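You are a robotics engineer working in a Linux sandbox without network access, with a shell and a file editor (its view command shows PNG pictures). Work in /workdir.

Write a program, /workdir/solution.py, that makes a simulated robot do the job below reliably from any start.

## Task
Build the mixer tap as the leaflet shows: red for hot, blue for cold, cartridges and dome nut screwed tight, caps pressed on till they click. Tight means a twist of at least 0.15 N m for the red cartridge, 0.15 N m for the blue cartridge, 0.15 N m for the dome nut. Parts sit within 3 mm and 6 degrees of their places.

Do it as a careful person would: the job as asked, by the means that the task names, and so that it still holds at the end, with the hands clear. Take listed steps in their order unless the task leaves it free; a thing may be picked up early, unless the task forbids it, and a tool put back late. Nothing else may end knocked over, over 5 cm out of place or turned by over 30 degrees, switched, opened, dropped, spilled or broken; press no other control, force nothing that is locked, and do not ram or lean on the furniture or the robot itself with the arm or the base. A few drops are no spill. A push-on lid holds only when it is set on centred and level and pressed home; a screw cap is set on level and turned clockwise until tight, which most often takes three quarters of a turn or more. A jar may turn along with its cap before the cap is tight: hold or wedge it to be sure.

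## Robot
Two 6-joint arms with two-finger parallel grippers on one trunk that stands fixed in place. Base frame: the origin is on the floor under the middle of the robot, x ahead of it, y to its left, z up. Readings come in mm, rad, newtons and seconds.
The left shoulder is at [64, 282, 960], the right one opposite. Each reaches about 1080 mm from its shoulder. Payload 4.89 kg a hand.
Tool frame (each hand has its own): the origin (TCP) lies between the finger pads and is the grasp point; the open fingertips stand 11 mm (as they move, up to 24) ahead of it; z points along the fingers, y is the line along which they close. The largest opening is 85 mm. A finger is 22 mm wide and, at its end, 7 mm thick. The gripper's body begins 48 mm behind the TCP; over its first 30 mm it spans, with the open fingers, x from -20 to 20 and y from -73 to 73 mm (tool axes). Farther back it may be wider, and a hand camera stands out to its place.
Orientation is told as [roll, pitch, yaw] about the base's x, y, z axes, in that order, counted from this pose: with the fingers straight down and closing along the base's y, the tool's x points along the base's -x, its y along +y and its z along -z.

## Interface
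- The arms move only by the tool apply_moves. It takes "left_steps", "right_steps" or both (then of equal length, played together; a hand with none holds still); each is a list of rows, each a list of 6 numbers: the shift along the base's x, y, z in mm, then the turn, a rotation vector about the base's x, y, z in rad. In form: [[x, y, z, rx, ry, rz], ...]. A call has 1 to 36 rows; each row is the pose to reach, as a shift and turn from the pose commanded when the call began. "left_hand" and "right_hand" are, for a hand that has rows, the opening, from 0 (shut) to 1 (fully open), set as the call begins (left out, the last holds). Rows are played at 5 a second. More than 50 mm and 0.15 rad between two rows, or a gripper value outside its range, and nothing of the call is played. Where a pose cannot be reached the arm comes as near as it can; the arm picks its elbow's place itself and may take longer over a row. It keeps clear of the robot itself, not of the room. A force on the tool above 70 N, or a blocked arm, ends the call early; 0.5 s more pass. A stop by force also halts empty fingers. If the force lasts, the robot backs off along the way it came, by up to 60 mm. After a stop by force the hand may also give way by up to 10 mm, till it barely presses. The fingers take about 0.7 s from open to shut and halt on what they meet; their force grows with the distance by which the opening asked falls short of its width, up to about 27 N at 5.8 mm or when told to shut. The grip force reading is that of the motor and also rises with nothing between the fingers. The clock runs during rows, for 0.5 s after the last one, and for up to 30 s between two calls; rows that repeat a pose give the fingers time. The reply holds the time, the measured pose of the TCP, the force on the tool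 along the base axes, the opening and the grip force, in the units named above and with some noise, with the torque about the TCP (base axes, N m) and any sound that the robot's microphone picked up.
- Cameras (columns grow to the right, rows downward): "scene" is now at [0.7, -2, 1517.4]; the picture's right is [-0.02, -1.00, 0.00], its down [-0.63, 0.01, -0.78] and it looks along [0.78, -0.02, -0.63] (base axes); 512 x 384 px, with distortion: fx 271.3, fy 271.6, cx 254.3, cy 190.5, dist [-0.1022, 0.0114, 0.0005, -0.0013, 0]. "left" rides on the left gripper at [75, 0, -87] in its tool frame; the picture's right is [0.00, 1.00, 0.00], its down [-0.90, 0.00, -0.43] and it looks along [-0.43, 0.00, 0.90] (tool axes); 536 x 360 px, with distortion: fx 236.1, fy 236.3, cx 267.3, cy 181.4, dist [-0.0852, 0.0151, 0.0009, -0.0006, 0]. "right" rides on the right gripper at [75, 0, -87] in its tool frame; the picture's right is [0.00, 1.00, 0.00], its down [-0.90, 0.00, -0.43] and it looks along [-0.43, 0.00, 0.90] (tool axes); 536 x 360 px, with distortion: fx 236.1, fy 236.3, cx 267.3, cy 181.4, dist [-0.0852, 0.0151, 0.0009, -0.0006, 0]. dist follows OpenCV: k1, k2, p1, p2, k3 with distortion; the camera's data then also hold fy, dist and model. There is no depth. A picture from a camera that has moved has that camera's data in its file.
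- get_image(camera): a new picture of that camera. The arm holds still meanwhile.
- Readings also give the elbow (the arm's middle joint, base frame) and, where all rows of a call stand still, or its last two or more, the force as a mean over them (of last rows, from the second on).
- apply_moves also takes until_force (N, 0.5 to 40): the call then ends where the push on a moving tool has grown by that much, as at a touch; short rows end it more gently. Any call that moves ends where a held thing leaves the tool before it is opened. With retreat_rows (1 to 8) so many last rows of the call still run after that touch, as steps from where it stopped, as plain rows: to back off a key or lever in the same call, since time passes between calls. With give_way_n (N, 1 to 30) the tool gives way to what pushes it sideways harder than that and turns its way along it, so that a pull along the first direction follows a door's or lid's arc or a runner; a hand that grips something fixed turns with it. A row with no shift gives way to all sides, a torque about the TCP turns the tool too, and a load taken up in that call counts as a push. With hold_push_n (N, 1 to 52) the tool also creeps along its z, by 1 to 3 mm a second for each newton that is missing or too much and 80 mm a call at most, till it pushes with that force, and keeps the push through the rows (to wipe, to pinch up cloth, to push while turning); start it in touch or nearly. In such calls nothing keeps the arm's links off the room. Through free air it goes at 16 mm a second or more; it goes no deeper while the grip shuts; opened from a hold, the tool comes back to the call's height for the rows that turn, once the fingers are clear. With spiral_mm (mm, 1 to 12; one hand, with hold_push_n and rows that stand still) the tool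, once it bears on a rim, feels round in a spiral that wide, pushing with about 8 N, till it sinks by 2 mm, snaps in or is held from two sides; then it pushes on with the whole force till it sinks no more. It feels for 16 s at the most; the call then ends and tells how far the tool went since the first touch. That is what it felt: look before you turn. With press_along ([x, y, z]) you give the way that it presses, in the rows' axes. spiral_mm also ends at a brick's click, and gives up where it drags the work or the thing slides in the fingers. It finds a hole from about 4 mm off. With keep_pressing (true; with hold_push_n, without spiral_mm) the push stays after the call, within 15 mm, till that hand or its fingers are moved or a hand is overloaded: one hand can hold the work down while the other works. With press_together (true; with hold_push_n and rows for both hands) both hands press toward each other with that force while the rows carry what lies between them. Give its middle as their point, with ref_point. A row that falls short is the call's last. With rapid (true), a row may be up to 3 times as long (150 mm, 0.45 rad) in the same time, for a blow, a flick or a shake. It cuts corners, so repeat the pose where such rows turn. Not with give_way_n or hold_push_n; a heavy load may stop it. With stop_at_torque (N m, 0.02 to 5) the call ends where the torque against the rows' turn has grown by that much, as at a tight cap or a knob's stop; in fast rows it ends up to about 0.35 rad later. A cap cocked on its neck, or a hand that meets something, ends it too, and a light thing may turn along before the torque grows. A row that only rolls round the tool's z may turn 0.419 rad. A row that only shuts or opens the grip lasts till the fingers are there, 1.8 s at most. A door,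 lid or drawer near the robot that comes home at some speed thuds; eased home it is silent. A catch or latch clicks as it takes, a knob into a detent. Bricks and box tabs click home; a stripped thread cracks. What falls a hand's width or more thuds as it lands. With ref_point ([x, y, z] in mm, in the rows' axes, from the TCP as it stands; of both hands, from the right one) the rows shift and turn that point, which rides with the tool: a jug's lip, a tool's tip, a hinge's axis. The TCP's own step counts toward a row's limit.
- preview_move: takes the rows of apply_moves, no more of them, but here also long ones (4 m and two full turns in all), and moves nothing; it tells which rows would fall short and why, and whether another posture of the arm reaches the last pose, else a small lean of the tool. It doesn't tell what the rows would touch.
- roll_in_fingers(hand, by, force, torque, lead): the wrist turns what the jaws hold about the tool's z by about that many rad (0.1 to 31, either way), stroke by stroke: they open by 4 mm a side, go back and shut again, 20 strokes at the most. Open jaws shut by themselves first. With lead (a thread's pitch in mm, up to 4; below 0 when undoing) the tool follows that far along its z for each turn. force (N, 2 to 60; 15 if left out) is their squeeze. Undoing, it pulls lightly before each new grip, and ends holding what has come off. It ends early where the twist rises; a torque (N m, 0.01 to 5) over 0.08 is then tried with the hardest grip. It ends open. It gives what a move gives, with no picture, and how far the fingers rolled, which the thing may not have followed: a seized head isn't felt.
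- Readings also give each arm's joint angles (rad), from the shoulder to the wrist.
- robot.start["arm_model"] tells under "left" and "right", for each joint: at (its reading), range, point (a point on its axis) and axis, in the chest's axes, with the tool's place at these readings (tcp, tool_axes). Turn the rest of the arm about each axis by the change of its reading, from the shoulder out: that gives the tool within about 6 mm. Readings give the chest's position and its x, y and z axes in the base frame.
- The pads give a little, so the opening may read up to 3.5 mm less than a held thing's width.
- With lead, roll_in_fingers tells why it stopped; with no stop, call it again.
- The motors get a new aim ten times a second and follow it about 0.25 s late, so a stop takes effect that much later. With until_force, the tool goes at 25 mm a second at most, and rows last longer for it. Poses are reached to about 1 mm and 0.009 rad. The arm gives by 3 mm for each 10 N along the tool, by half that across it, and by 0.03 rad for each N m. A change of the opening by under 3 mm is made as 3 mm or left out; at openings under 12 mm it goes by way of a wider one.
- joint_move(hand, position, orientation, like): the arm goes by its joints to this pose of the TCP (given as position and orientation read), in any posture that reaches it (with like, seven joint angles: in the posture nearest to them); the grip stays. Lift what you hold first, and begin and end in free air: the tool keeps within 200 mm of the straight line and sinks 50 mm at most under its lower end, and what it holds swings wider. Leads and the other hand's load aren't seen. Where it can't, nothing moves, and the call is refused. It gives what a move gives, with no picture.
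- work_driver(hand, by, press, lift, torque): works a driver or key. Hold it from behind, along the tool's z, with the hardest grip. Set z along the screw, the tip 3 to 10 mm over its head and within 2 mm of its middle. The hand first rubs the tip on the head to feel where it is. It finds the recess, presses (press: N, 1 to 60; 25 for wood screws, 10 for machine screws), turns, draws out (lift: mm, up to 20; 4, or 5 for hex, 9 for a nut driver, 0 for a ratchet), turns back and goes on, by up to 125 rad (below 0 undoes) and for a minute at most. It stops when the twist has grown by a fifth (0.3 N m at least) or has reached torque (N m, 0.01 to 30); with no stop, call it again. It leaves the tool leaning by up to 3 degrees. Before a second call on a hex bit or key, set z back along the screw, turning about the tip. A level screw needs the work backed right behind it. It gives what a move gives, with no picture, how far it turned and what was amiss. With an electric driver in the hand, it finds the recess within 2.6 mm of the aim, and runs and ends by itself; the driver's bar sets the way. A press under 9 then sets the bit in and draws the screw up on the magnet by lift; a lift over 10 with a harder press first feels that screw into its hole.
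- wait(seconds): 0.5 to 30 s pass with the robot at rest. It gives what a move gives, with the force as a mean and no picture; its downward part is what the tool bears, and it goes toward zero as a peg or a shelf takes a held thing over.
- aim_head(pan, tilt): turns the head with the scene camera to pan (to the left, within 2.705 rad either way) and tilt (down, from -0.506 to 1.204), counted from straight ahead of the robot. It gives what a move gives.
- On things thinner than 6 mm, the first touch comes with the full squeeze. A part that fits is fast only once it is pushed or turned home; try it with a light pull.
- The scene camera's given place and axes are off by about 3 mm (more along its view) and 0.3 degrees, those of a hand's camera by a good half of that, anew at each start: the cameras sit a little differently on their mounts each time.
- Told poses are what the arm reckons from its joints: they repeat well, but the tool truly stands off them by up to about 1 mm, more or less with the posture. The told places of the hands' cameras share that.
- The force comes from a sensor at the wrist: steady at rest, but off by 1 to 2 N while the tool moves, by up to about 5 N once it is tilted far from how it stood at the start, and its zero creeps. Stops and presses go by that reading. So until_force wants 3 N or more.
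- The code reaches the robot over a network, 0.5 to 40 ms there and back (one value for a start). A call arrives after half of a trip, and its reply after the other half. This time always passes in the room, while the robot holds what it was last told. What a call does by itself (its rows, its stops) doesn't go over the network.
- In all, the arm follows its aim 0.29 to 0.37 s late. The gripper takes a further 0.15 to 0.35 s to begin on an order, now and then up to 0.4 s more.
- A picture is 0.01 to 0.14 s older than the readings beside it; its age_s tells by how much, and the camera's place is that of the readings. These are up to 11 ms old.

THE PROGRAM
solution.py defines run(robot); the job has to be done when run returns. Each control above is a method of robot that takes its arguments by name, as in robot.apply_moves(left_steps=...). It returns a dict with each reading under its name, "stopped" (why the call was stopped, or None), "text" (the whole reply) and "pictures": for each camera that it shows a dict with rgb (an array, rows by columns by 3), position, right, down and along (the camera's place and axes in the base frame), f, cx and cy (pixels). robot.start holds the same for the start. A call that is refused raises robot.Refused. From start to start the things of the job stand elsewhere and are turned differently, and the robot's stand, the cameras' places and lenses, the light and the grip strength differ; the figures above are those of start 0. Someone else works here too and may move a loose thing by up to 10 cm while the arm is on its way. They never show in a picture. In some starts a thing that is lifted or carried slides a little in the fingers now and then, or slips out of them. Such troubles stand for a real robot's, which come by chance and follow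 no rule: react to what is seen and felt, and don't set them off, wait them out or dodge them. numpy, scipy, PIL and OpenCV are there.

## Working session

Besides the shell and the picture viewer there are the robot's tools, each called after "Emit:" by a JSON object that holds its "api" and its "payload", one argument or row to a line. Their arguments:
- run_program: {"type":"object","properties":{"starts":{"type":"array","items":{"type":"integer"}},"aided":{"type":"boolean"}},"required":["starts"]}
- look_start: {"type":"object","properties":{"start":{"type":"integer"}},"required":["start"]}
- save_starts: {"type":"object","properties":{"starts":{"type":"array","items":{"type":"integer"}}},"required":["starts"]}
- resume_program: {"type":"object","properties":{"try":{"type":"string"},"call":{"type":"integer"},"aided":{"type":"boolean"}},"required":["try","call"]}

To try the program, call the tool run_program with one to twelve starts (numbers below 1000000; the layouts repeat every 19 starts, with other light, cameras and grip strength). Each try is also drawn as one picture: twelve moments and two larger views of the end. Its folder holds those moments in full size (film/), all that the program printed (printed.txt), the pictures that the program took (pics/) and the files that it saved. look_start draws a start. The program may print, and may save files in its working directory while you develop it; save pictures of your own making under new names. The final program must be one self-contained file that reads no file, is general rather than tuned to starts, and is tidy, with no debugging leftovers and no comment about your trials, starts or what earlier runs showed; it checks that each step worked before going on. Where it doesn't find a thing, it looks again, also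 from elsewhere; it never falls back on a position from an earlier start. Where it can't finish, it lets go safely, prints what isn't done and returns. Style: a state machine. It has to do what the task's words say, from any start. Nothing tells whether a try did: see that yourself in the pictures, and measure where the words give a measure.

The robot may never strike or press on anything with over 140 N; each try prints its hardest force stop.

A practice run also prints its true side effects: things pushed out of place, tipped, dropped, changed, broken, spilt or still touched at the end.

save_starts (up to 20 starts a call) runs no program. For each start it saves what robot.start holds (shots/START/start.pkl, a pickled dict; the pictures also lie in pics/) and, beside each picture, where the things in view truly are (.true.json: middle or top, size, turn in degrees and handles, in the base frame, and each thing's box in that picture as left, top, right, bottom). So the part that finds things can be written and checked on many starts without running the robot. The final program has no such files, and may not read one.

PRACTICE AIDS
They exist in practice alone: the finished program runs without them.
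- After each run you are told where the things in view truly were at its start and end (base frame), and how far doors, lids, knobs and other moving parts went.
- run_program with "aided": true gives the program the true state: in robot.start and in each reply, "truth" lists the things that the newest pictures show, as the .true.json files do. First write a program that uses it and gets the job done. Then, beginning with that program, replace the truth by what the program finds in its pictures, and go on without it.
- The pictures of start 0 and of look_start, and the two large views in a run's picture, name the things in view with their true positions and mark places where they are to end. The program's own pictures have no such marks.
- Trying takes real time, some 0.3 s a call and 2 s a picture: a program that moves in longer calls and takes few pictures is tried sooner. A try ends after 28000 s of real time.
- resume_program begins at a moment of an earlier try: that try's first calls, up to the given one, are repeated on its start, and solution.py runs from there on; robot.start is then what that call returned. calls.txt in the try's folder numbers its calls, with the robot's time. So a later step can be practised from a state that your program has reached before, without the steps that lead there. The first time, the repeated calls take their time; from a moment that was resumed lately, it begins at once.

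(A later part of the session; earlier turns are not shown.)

Emit:
{"api": "run_program", "payload": {
  "starts": [0],
  "aided": true
}}

```text
start 0: the program ran to its end; ended at 31 s after 30 calls; force stops 0; side effects: none; picture: runs/002_start0/film.png
truly, at the start (base frame, mm): mixer body middle [787.0, -81.0, 912.0], turned -3.0 degrees; rubber seal middle [724.0, -235.0, 868.0], turned 180.0 degrees; chrome cover middle [745.0, 270.0, 878.0], turned 180.0 degrees; tap handle middle [835.0, 270.0, 875.0], turned 180.0 degrees; glide ring middle [784.0, -240.0, 874.0], turned 180.0 degrees; rubber seal middle [723.0, -290.0, 868.0], turned 180.0 degrees; chrome cover middle [745.0, 110.0, 878.0], turned 180.0 degrees; tap handle middle [835.0, 110.0, 875.0], turned 180.0 degrees; glide ring middle [783.0, -310.0, 874.0], turned 180.0 degrees; swivel spout middle [843.0, -339.0, 899.0], turned 180.0 degrees; red cartridge middle [835.0, 190.0, 897.0], turned 180.0 degrees; red handle cap middle [723.0, -405.0, 870.0], turned 180.0 degrees; blue cartridge middle [745.0, 190.0, 897.0], turned 180.0 degrees; blue handle cap middle [723.0, -350.0, 870.0], turned 180.0 degrees; dome nut middle [783.0, -380.0, 875.0], turned 180.0 degrees; kitchen scale tare button middle [714.0, 375.0, 879.0], slid to -0.0 (shut 0.0, open 2.0)
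truly, at the end (base frame, mm): mixer body middle [787.0, -81.0, 912.0], turned -3.0 degrees; rubber seal middle [724.0, -235.0, 868.0], turned 180.0 degrees; chrome cover middle [745.0, 270.0, 878.0], turned 180.0 degrees; tap handle middle [835.0, 270.0, 875.0], turned 180.0 degrees; glide ring middle [784.0, -240.0, 874.0], turned 180.0 degrees; rubber seal middle [723.0, -290.0, 868.0], turned 180.0 degrees; chrome cover middle [745.0, 110.0, 878.0], turned 180.0 degrees; tap handle middle [835.0, 110.0, 875.0], turned 180.0 degrees; glide ring middle [783.0, -310.0, 874.0], turned 180.0 degrees; swivel spout middle [843.0, -339.0, 899.0], turned 180.0 degrees; red cartridge middle [835.0, 190.0, 897.0], turned 180.0 degrees; red handle cap middle [723.0, -405.0, 870.0], turned 180.0 degrees; blue cartridge middle [745.0, 190.0, 897.0], turned 180.0 degrees; blue handle cap middle [723.0, -350.0, 870.0], turned 180.0 degrees; dome nut middle [783.0, -380.0, 875.0], turned 180.0 degrees; teal tray middle [788.0, -320.0, 881.0], turned -90.0 degrees
truly, parts that move: kitchen scale tare button slides from 0 (shut) to 2 (open) mm: -0 at the start, -0 to -0 on the way, -0 at the end
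[[1.0, 0.0, 0.0], [0.0, 1.0, 0.0], [0.0, 0.0, 1.0]]
head pan, tilt: [-0.023, 0.675] []
t: 28.2
left_position: [800.5, 189.8, 1009.5]
left_orientation: [0.0, 0.002, -0.002]
left_ft_force: [-0.3, -0.2, 0.4]
left_wrist_torque: [0.02, -0.07, 0.01]
left_grip_width: 85.3
left_grip_force: 0.0
left_joint angles: [0.127, 0.7, 0.0, 0.956, 1.655, 1.571, 0.127]
left_elbow: [330.1, 377.9, 1285.1]
right_position: [849.8, -330.0, 979.1]
right_orientation: [0.001, 0.002, -0.002]
right_ft_force: [-0.4, 0.0, 0.9]
right_wrist_torque: [0.01, -0.03, -0.01]
right_grip_width: 85.3
right_grip_force: 0.1
right_joint angles: [-0.056, 0.766, 0.0, 0.92, 1.684, 1.569, -0.054]
right_elbow: [355.1, -430.0, 1266.0]
left joints allow a turn about the tool's z of: [3.142, -2.793]
chest position: [0.0, -0.0, 960.0]
chest axes: [[1.0, -0.0001, 0.0], [0.0001, 1.0, 0.0], [0.0, 0.0, 1.0]]
head pan, tilt: [-0.023, 0.675] []
t: 29.6
left_position: [799.4, 190.0, 980.6]
left_orientation: [0.0, -0.007, 0.0]
left_ft_force: [0.2, 0.0, 0.3]
left_wrist_torque: [0.01, -0.01, -0.01]
left_grip_width: 85.3
left_grip_force: 0.0
left_joint angles: [0.127, 0.702, 0.0, 1.03, 1.737, 1.571, 0.127]
left_elbow: [330.8, 378.0, 1285.0]
right_position: [849.8, -329.9, 979.0]
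right_orientation: [0.001, 0.002, -0.002]
right_ft_force: [-0.4, 0.2, 1.1]
right_wrist_torque: [-0.02, -0.02, 0.0]
right_grip_width: 85.3
right_grip_force: 0.0
right_joint angles: [-0.056, 0.766, 0.0, 0.92, 1.684, 1.569, -0.054]
right_elbow: [355.1, -430.0, 1266.0]
left joints allow a turn about the tool's z of: [3.142, -2.793]
chest position: [0.0, -0.0, 960.0]
chest axes: [[1.0, 0.0, 0.0], [0.0, 1.0, 0.0], [0.0, 0.0, 1.0]]
head pan, tilt: [-0.023, 0.675] []
t: 31.2
left_position: [860.3, 189.9, 979.3]
left_orientation: [0.0, 0.002, -0.002]
left_ft_force: [0.0, -0.3, 0.3]
left_wrist_torque: [0.03, -0.04, -0.02]
left_grip_width: 85.3
left_grip_force: 0.1
left_joint angles: [0.119, 0.888, 0.0, 0.698, 1.587, 1.571, 0.117]
left_elbow: [387.0, 373.9, 1228.0]
right_position: [849.9, -330.0, 979.1]
right_orientation: [0.001, 0.002, -0.002]
right_ft_force: [0.5, 0.9, 0.9]
right_wrist_torque: [-0.12, 0.11, 0.0]
right_grip_width: 85.3
right_grip_force: 0.0
right_joint angles: [-0.056, 0.766, 0.0, 0.92, 1.684, 1.569, -0.054]
right_elbow: [355.1, -430.0, 1266.0]
left joints allow a turn about the tool's z of: [3.142, -2.793]
chest position: [0.0, -0.0, 960.0]
chest axes: [[1.0, 0.0, 0.0], [0.0, 1.0, 0.0], [0.0, 0.0, 1.0]]
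head pan, tilt: [-0.023, 0.675] []
```

```bash
cd /workdir; ls runs/002_start0 runs/002_start0/*/; cat runs/002_start0/calls.txt | head; head -c 3000 runs/002_start0/printed.txt; cat > mos.py <<'E'
import sys
from PIL import Image, ImageDraw
def mos(files,out,cols=2,scale=1.0,rot=True,crop=None):
    ims=[]
    for f in files:
        im=Image.open(f).convert('RGB')
        if crop: im=im.crop(crop)
        if rot and 'scene' not in f: im=im.rotate(180)
        im=im.resize((int(im.width*scale),int(im.height*scale)),Image.LANCZOS)
        ImageDraw.Draw(im).text((3,3),f.split('/')[-1],fill=(255,255,0))
        ims.append(im)
    w=max(i.width for i in ims);h=max(i.height for i in ims)
    W=Image.new('RGB',(w*cols,h*((len(ims)+cols-1)//cols)))
    for k,i in enumerate(ims): W.paste(i,((k%cols)*w,(k//cols)*h))
    W.save(out)
if __name__=='__main__':
    mos(sys.argv[4:],sys.argv[1],int(sys.argv[2]),float(sys.argv[3]))
E
```

```text
runs/002_start0:
calls.txt
film
film.png
pics
printed.txt
solution.py

runs/002_start0/film/:
00_0s.png
01_7s.png
02_7s.png
03_13s.png
04_13s.png
05_18s.png
06_18s.png
07_24s.png
08_24s.png
09_30s.png
10_30s.png
11_31s.png

runs/002_start0/pics/:
000_left.json
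000_left.png
000_right.json
000_right.png
000_scene.json
000_scene.png
003_right.json
003_right.png
006_right.json
006_right.png
008_right.json
008_right.png
010_right.json
010_right.png
012_right.json
012_right.png
015_right.json
015_right.png
017_right.json
017_right.png
021_right.json
021_right.png
023_right.json
023_right.png
026_right.json
026_right.png
028_right.json
028_right.png
030_left.json
030_left.png
033_left.json
033_left.png
035_left.json
035_left.png
1 1.5 s apply_moves
2 4.3 s apply_moves
3 4.3 s get_image
4 7.3 s apply_moves
5 7.3 s get_image
6 8.3 s apply_moves
7 8.3 s get_image
8 9.4 s apply_moves
9 9.5 s get_image
10 11.1 s apply_moves
[{"name": "mixer body", "centre": [787.0, -81.0, 912.0], "size": [210.0, 150.0, 105.0], "yaw": -3.0, "tilt": 0, "foot_top_z": [860.0, 965.0]}, {"name": "rubber seal", "centre": [724.0, -235.0, 868.0], "size": [19.0, 19.0, 8.0], "yaw": 180.0, "tilt": 0, "foot_top_z": [864.0, 872.0]}, {"name": "chrome cover", "centre": [745.0, 270.0, 878.0], "size": [44.0, 44.0, 28.0], "yaw": 180.0, "tilt": 0, "foot_top_z": [864.0, 892.0]}, {"name": "tap handle", "centre": [835.0, 270.0, 875.0], "size": [46.0, 46.0, 22.0], "yaw": 180.0, "tilt": 0, "foot_top_z": [864.0, 886.0]}, {"name": "glide ring", "centre": [784.0, -240.0, 874.0], "size": [35.0, 35.0, 5.0], "yaw": 180.0, "tilt": 0, "foot_top_z": [872.0, 877.0]}, {"name": "rubber seal", "centre": [723.0, -290.0, 868.0], "size": [19.0, 19.0, 8.0], "yaw": 180.0, "tilt": 0, "foot_top_z": [864.0, 872.0]}, {"name": "chrome cover", "centre": [745.0, 110.0, 878.0], "size": [44.0, 44.0, 28.0], "yaw": 180.0, "tilt": 0, "foot_top_z": [864.0, 892.0]}, {"name": "tap handle", "centre": [835.0, 110.0, 875.0], "size": [46.0, 46.0, 22.0], "yaw": 180.0, "tilt": 0, "foot_top_z": [864.0, 886.0]}, {"name":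 "glide ring", "centre": [783.0, -310.0, 874.0], "size": [35.0, 35.0, 5.0], "yaw": 180.0, "tilt": 0, "foot_top_z": [872.0, 877.0]}, {"name": "swivel spout", "centre": [843.0, -339.0, 899.0], "size": [35.0, 167.0, 70.0], "yaw": 180.0, "tilt": 0, "foot_top_z": [863.0, 934.0]}, {"name": "red cartridge", "centre": [835.0, 190.0, 897.0], "size": [26.0, 30.0, 65.0], "yaw": 180.0, "tilt": 0, "foot_top_z": [864.0, 929.0]}, {"name": "red handle cap", "centre": [723.0, -405.0, 870.0], "size": [19.0, 19.0, 13.0], "yaw": 180.0, "tilt": 0, "foot_top_z": [864.0, 877.0]}, {"name": "blue cartridge", "centre": [745.0, 190.0, 897.0], "size": [26.0, 30.0, 65.0], "yaw": 180.0, "tilt": 0, "foot_top_z": [864.0, 929.0]}, {"name": "blue handle cap", "centre": [723.0, -350.0, 870.0], "size": [19.0, 19.0, 13.0], "yaw": 180.0, "tilt": 0, "foot_top_z": [864.0, 877.0]}, {"name": "dome nut", "centre": [783.0, -380.0, 875.0], "size": [33.0, 33.0, 22.0], "yaw": 180.0, "tilt": 0, "foot_top_z": [864.0, 886.0]}, {"name": "kitchen scale tare button", "centre": [714.0, 375.0, 879.0], "handles": [[714.0, 375.0, 881.0]], "moves": "slides", "axis": [0.0, 0.0, -1.0], "now": -0.0, "shut_open": [0.0, 2.0]}]
t: 1.5
left_position: [599.2, 350.1, 1140.8]
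left_orientation: [0.0, 0.002, 0.0]
left_ft_force: [-0.5, -0.6, 0.0]
left_wrist_torque: [0.08, -0.12, -0.01]
left_grip_width: 85.3
left_grip_force: 0.2
left_joint angles: [-0.12, 0.084, 0.0, 1.489, 1.571, 1.571, -0.12]
left_elbow: [96.0, 417.0, 1384.0]
right_position: [599.6, -276.3, 1161.4]
right_orientation: [0.0, 0.0, 0.0]
right_ft_force: [0.3, 0.0, 0.2]
right_wrist_torque: [0.01, 0.05, -0.01]
right_grip_width: 85.3
right_grip_force: 0.0
right_joint angles: [0.017, 0.119, 0.0, 1.396, 1.517, 1.571, 0.019]
right_elbow: [110.0, -412.1, 1381.9]
left joints allow a turn about the tool's z of: [2.793, -3.142]
chest position: [0.0
```

View /workdir/runs/002_start0/film.png

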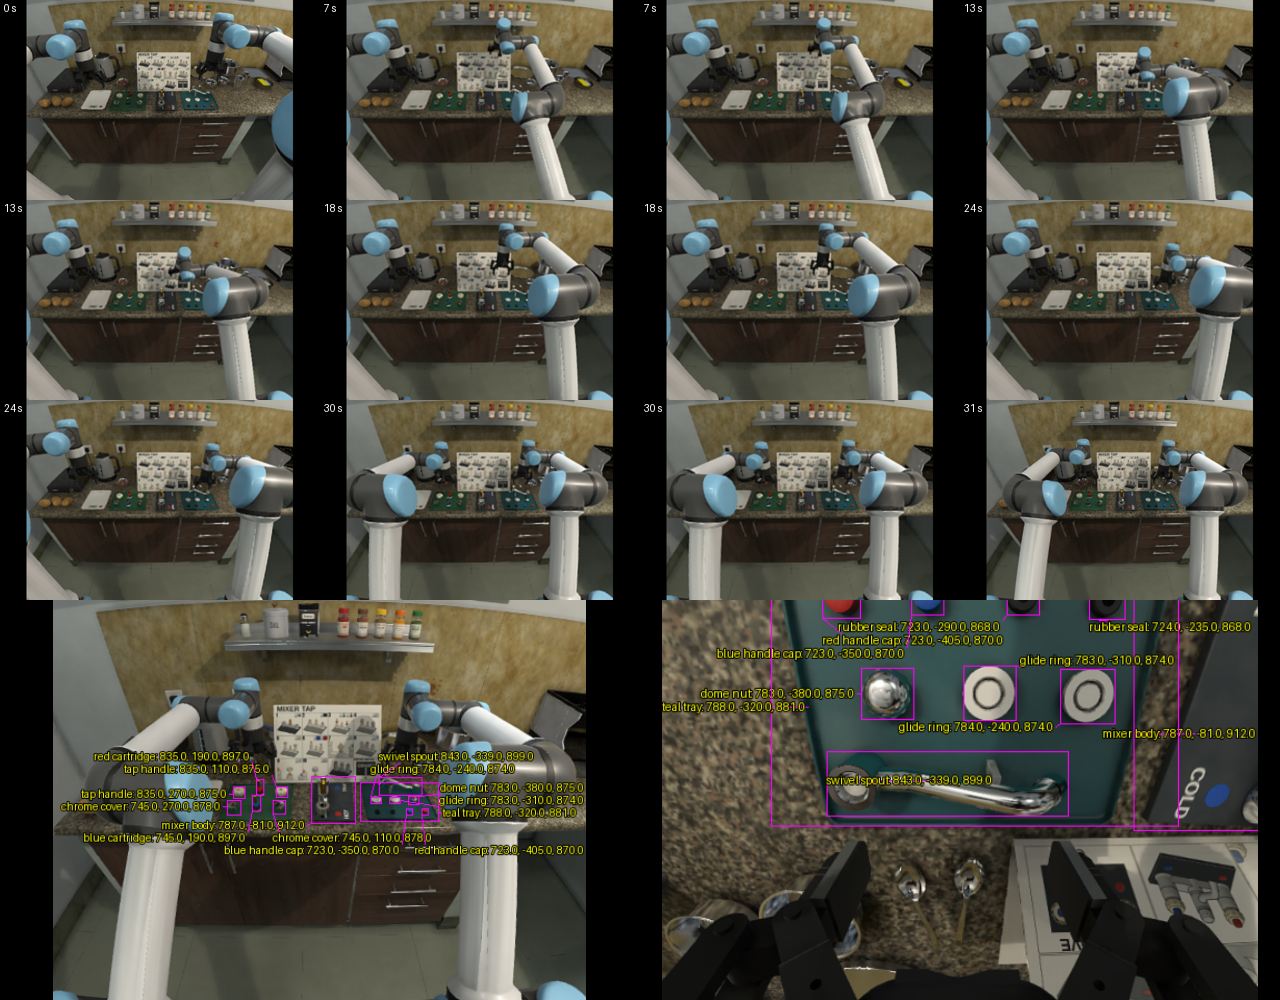

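```bash
cd /workdir; P=runs/002_start0/pics; python3 mos.py /tmp/a.png 2 1.8 $P/008_right.png $P/006_right.png $P/010_right.png $P/012_right.png;  python3 mos.py /tmp/b.png 2 1.8  $P/017_right.png $P/015_right.png $P/021_right.png $P/023_right.png; python3 mos.py /tmp/c.png 2 1.8  $P/026_right.png $P/028_right.png $P/033_left.png $P/035_left.png
```

```text
(no output)
```

View /tmp/a.png

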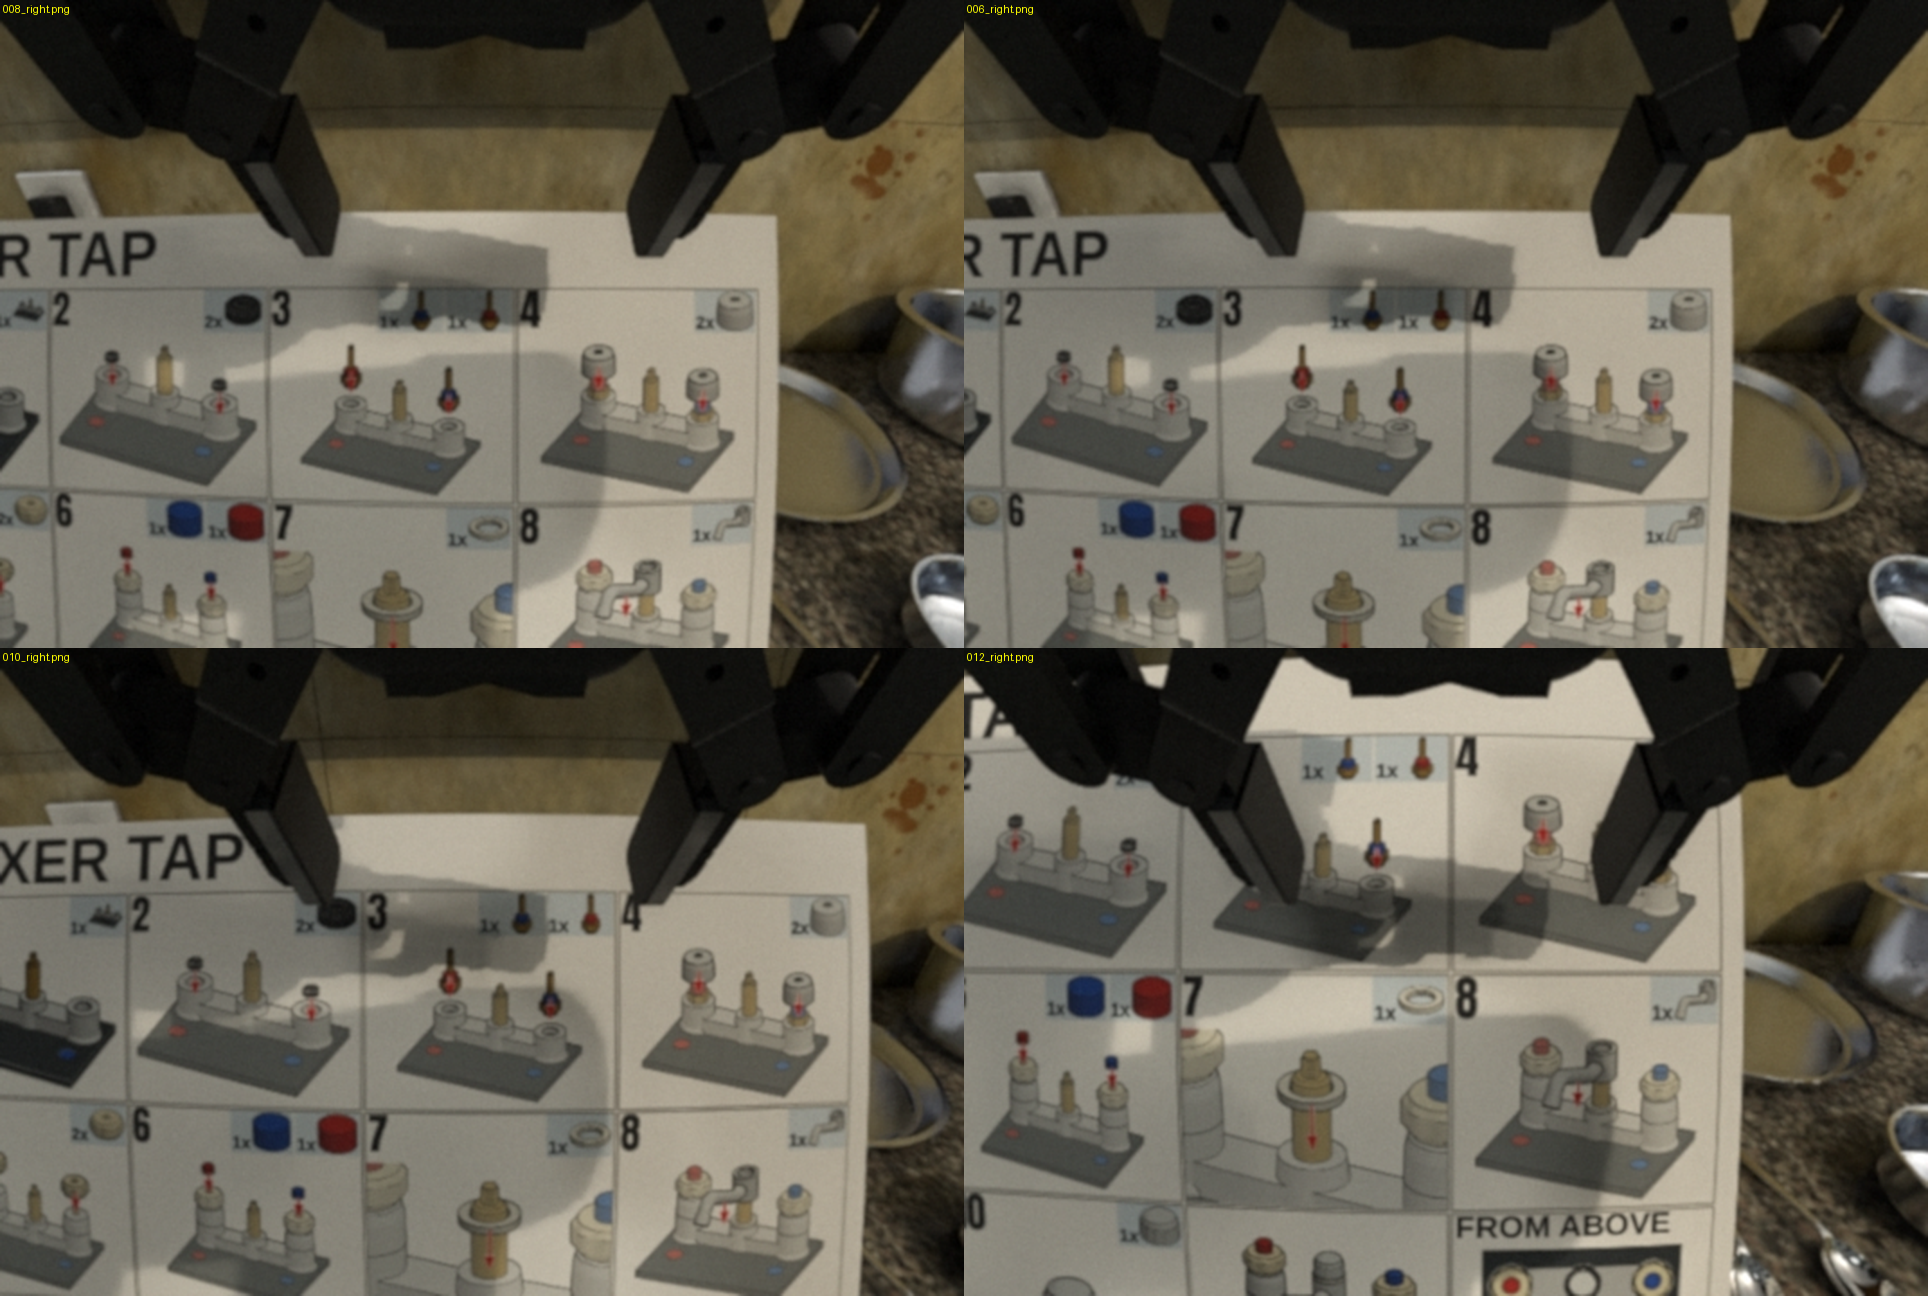

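View /tmp/b.png

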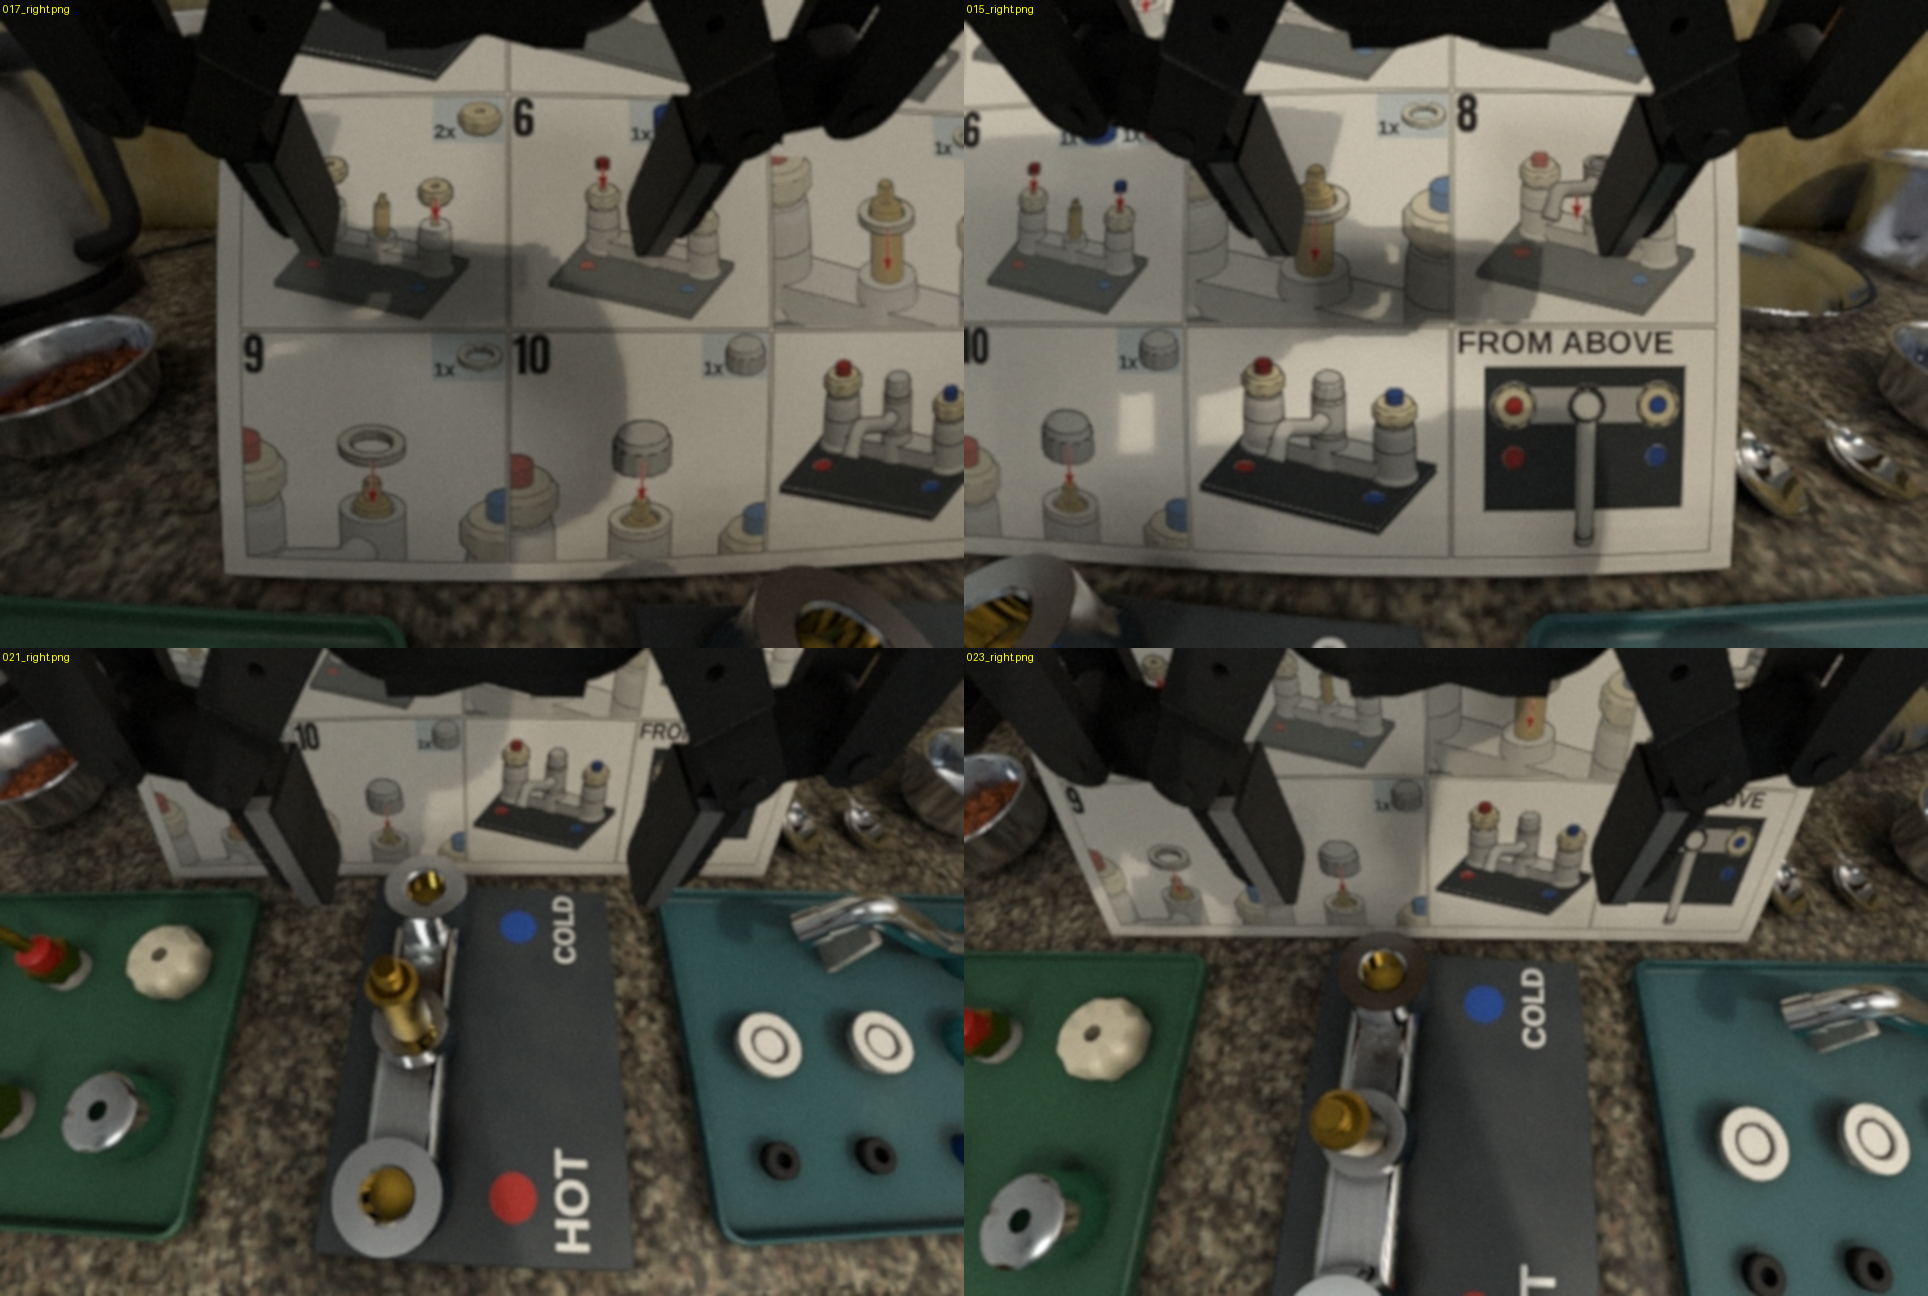

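View /tmp/c.png

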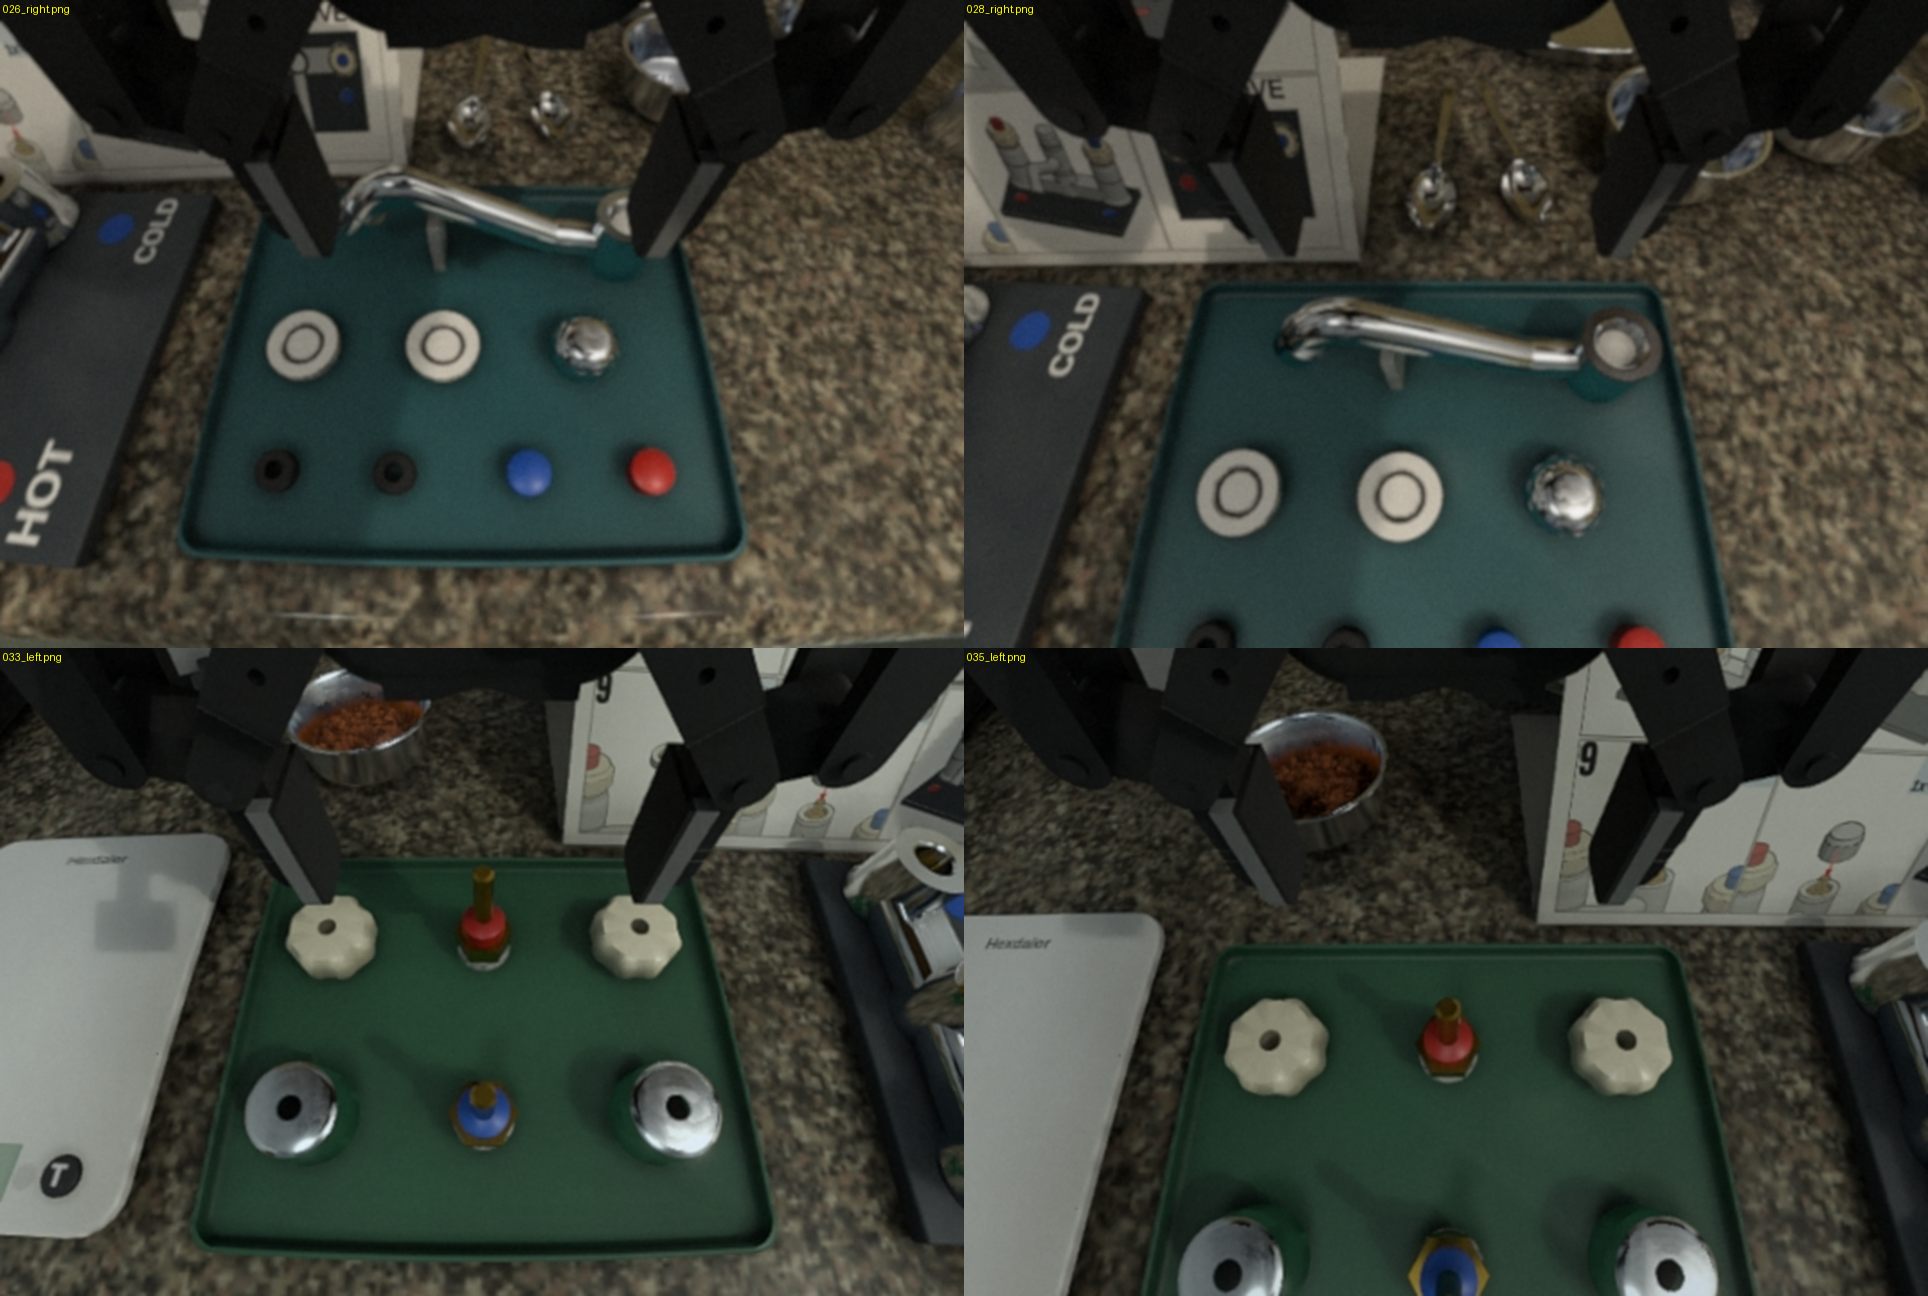

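```bash
cd /workdir; cat > solution.py <<'E'
import numpy as np, json
from scipy.spatial.transform import Rotation as Rot
def go(robot,st,hand,pos,rpy,**kw):
    p=np.array(st[hand+'_position']); R0=Rot.from_euler('xyz',st[hand+'_orientation'])
    d=np.array(pos,float)-p; rv=(Rot.from_euler('xyz',rpy)*R0.inv()).as_rotvec()
    n=int(max(2,np.ceil(np.linalg.norm(d)/30),np.ceil(np.linalg.norm(rv)/0.12)))
    rows=[list(map(float,np.r_[d,rv]*(i+1)/n)) for i in range(n)]
    rows+= [rows[-1]]*3
    r=robot.apply_moves(**{hand+'_steps':rows},**kw)
    print(hand,pos,rpy,r[hand+'_position'],r[hand+'_orientation'],r['stopped'])
    return r
def run(robot):
    st=robot.start
    st=go(robot,st,'left',[550,350,1141],[0,0,0])
    st=go(robot,st,'right',[700,-20,1050],[0,0,0])
    for p,r in (([790,-20,1010],[0,0,0]),([850,-20,1000],[0,0,0]),([860,55,985],[0,0,0]),([850,-95,985],[0,0,0]),([790,-20,1000],[0,0,1.5]),([790,-20,1000],[0,0,-1.5]),([790,-20,1000],[0,0,0]),
                ([760,-20,1000],[0,-0.6,0]),([740,-20,960],[0,-0.9,0]),([740,55,960],[0,-0.9,0]),([740,-95,960],[0,-0.9,0]),
                ([730,-220,950],[0,-0.9,0]),([730,-330,950],[0,-0.9,0]),([660,-330,930],[0,-0.9,0]),([660,-220,930],[0,-0.9,0]),([780,-340,970],[0,-0.5,0]),([820,-355,960],[0,0,0])):
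        st=go(robot,st,'right',p,r)
        robot.get_image(camera='right')
    st=go(robot,st,'right',[600,-300,1100],[0,0,0])
    st=go(robot,st,'left',[700,240,1050],[0,0,0])
    for p,r in (([770,240,970],[0,0,0]),([850,160,940],[0,0,0]),([770,160,940],[0,0,0]),([770,200,970],[0,-0.5,0]),([740,200,970],[0,-0.9,0]),([660,200,940],[0,-0.9,0])):
        st=go(robot,st,'left',p,r)
        robot.get_image(camera='left')
E
```

```text
(no output)
```

Emit:
{"api": "run_program", "payload": {
  "starts": [1]
}}

```text
start 1: the program ran to its end; ended at 67 s after 50 calls; force stops 0; side effects: none; picture: runs/003_start1/film.png
truly, at the start (base frame, mm): mixer body middle [756.0, -18.0, 912.0], turned -95.0 degrees; rubber seal middle [675.0, -195.0, 868.0], turned 180.0 degrees; chrome cover middle [695.0, 320.0, 878.0], turned -180.0 degrees; tap handle middle [785.0, 320.0, 875.0], turned -180.0 degrees; glide ring middle [735.0, -200.0, 874.0], turned -180.0 degrees; rubber seal middle [675.0, -250.0, 868.0], turned 180.0 degrees; chrome cover middle [695.0, 160.0, 878.0], turned -180.0 degrees; tap handle middle [785.0, 160.0, 875.0], turned -180.0 degrees; glide ring middle [735.0, -270.0, 874.0], turned -180.0 degrees; swivel spout middle [795.0, -299.0, 899.0], turned 180.0 degrees; red cartridge middle [785.0, 240.0, 897.0], turned 180.0 degrees; red handle cap middle [675.0, -365.0, 870.0], turned -180.0 degrees; blue cartridge middle [695.0, 240.0, 897.0], turned 180.0 degrees; blue handle cap middle [675.0, -310.0, 870.0], turned 180.0 degrees; dome nut middle [735.0, -340.0, 875.0], turned -180.0 degrees; kitchen scale tare button middle [664.0, 425.0, 879.0], slid to -0.0 (shut 0.0, open 2.0)
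truly, at the end (base frame, mm): mixer body middle [756.0, -18.0, 912.0], turned -95.0 degrees; rubber seal middle [675.0, -195.0, 868.0], turned 180.0 degrees; chrome cover middle [695.0, 320.0, 878.0], turned -180.0 degrees; tap handle middle [785.0, 320.0, 875.0], turned -180.0 degrees; glide ring middle [735.0, -200.0, 874.0], turned -180.0 degrees; rubber seal middle [675.0, -250.0, 868.0], turned 180.0 degrees; chrome cover middle [695.0, 160.0, 878.0], turned -180.0 degrees; tap handle middle [785.0, 160.0, 875.0], turned -180.0 degrees; glide ring middle [735.0, -270.0, 874.0], turned -180.0 degrees; swivel spout middle [795.0, -299.0, 899.0], turned 180.0 degrees; red cartridge middle [785.0, 240.0, 897.0], turned 180.0 degrees; red handle cap middle [675.0, -365.0, 870.0], turned -180.0 degrees; blue cartridge middle [695.0, 240.0, 897.0], turned 180.0 degrees; blue handle cap middle [675.0, -310.0, 870.0], turned 180.0 degrees; dome nut middle [735.0, -340.0, 875.0], turned -180.0 degrees; green tray middle [740.0, 240.0, 866.0], turned -90.0 degrees
truly, parts that move: kitchen scale tare button slides from 0 (shut) to 2 (open) mm: -0 at the start, -0 to -0 on the way, -0 at the end
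left [550, 350, 1141] [0, 0, 0] [549.4, 350.0, 1141.6] [0.0, 0.0, 0.0] None
right [700, -20, 1050] [0, 0, 0] [700.3, -20.0, 1049.7] [0.0, -0.001, 0.0] None
right [790, -20, 1010] [0, 0, 0] [789.1, -19.7, 1009.6] [0.0, -0.001, 0.0] None
right [850, -20, 1000] [0, 0, 0] [841.3, -20.9, 1001.3] [0.0, -0.001, 0.0] None
right [860, 55, 985] [0, 0, 0] [840.2, -17.1, 1000.5] [0.002, -0.005, 0.0] None
right [850, -95, 985] [0, 0, 0] [850.4, -95.3, 984.9] [0.0, 0.002, 0.002] None
right [790, -20, 1000] [0, 0, 1.5] [789.7, -20.1, 999.9] [0.002, -0.002, 1.499] None
right [790, -20, 1000] [0, 0, -1.5] [790.0, -19.4, 1000.3] [0.0, -0.005, -1.501] None
right [790, -20, 1000] [0, 0, 0] [789.9, -19.8, 999.9] [0.002, 0.001, -0.005] None
right [760, -20, 1000] [0, -0.6, 0] [760.4, -20.7, 1000.3] [-0.011, -0.595, 0.009] None
right [740, -20, 960] [0, -0.9, 0] [740.0, -19.3, 959.8] [0.005, -0.902, -0.002] None
right [740, 55, 960] [0, -0.9, 0] [740.1, 54.6, 959.9] [0.002, -0.899, -0.002] None
right [740, -95, 960] [0, -0.9, 0] [739.7, -95.0, 959.6] [0.002, -0.899, -0.002] None
right [730, -220, 950] [0, -0.9, 0] [730.1, -219.5, 950.7] [0.002, -0.899, -0.002] None
right [730, -330, 950] [0, -0.9, 0] [729.5, -330.2, 949.7] [0.002, -0.899, -0.002] None
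right [660, -330, 930] [0, -0.9, 0] [660.3, -330.7, 929.4] [-0.01, -0.904, 0.007] None
right [660, -220, 930] [0, -0.9, 0] [660.1, -219.5, 929.9] [0.005, -0.904, -0.003] None
right [780, -340, 970] [0, -0.5, 0] [779.4, -340.5, 970.5] [0.004, -0.495, -0.002] None
right [820, -355, 960] [0, 0, 0] [820.5, -354.3, 959.9] [-0.005, -0.002, 0.0] None
right [600, -300, 1100] [0, 0, 0] [600.4, -300.1, 1099.6] [0.003, 0.001, 0.0] None
left [700, 240, 1050] [0, 0, 0] [700.2, 239.9, 1050.0] [0.0, 0.0, 0.0] None
left [770, 240, 970] [0, 0, 0] [769.9, 240.1, 969.7] [0.0, 0.0, 0.0] None
left [850, 160, 940] [0, 0, 0] [850.0, 159.9, 940.3] [0.0, 0.0, 0.0] None
left [770, 160, 940] [0, 0, 0] [769.8, 160.1, 939.3] [0.0, 0.0, 0.0] None
left [770, 200, 970] [0, -0.5, 0] [770.7, 200.0, 970.7] [0.004, -0.497, -0.004] None
left [740, 200, 970] [0, -0.9, 0] [739.7, 199.8, 969.7] [-0.003, -0.902, 0.0] None
left [660, 200, 940] [0, -0.9, 0] [660.0, 200.8, 939.9] [-0.004, -0.904, 0.009] None
```

```bash
cd /workdir; P=runs/003_start1/pics; ls $P | grep png | tr '\n' ' '; F=($(ls $P/*right.png)); python3 mos.py /tmp/a.png 2 1.8 ${F[2]} ${F[8]} ${F[9]} ${F[10]};  python3 mos.py /tmp/b.png 2 1.8 ${F[12]} ${F[13]} ${F[14]} ${F[17]}; G=($(ls $P/*left.png)); python3 mos.py /tmp/c.png 2 1.8 ${G[2]} ${G[3]} ${G[5]} ${G[6]}
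```

```text
000_left.png 000_right.png 000_scene.png 005_right.png 007_right.png 009_right.png 012_right.png 014_right.png 017_right.png 019_right.png 022_right.png 024_right.png 026_right.png 029_right.png 031_right.png 033_right.png 036_right.png 038_right.png 040_right.png 043_right.png 048_left.png 050_left.png 053_left.png 055_left.png 057_left.png 060_left.png 
```

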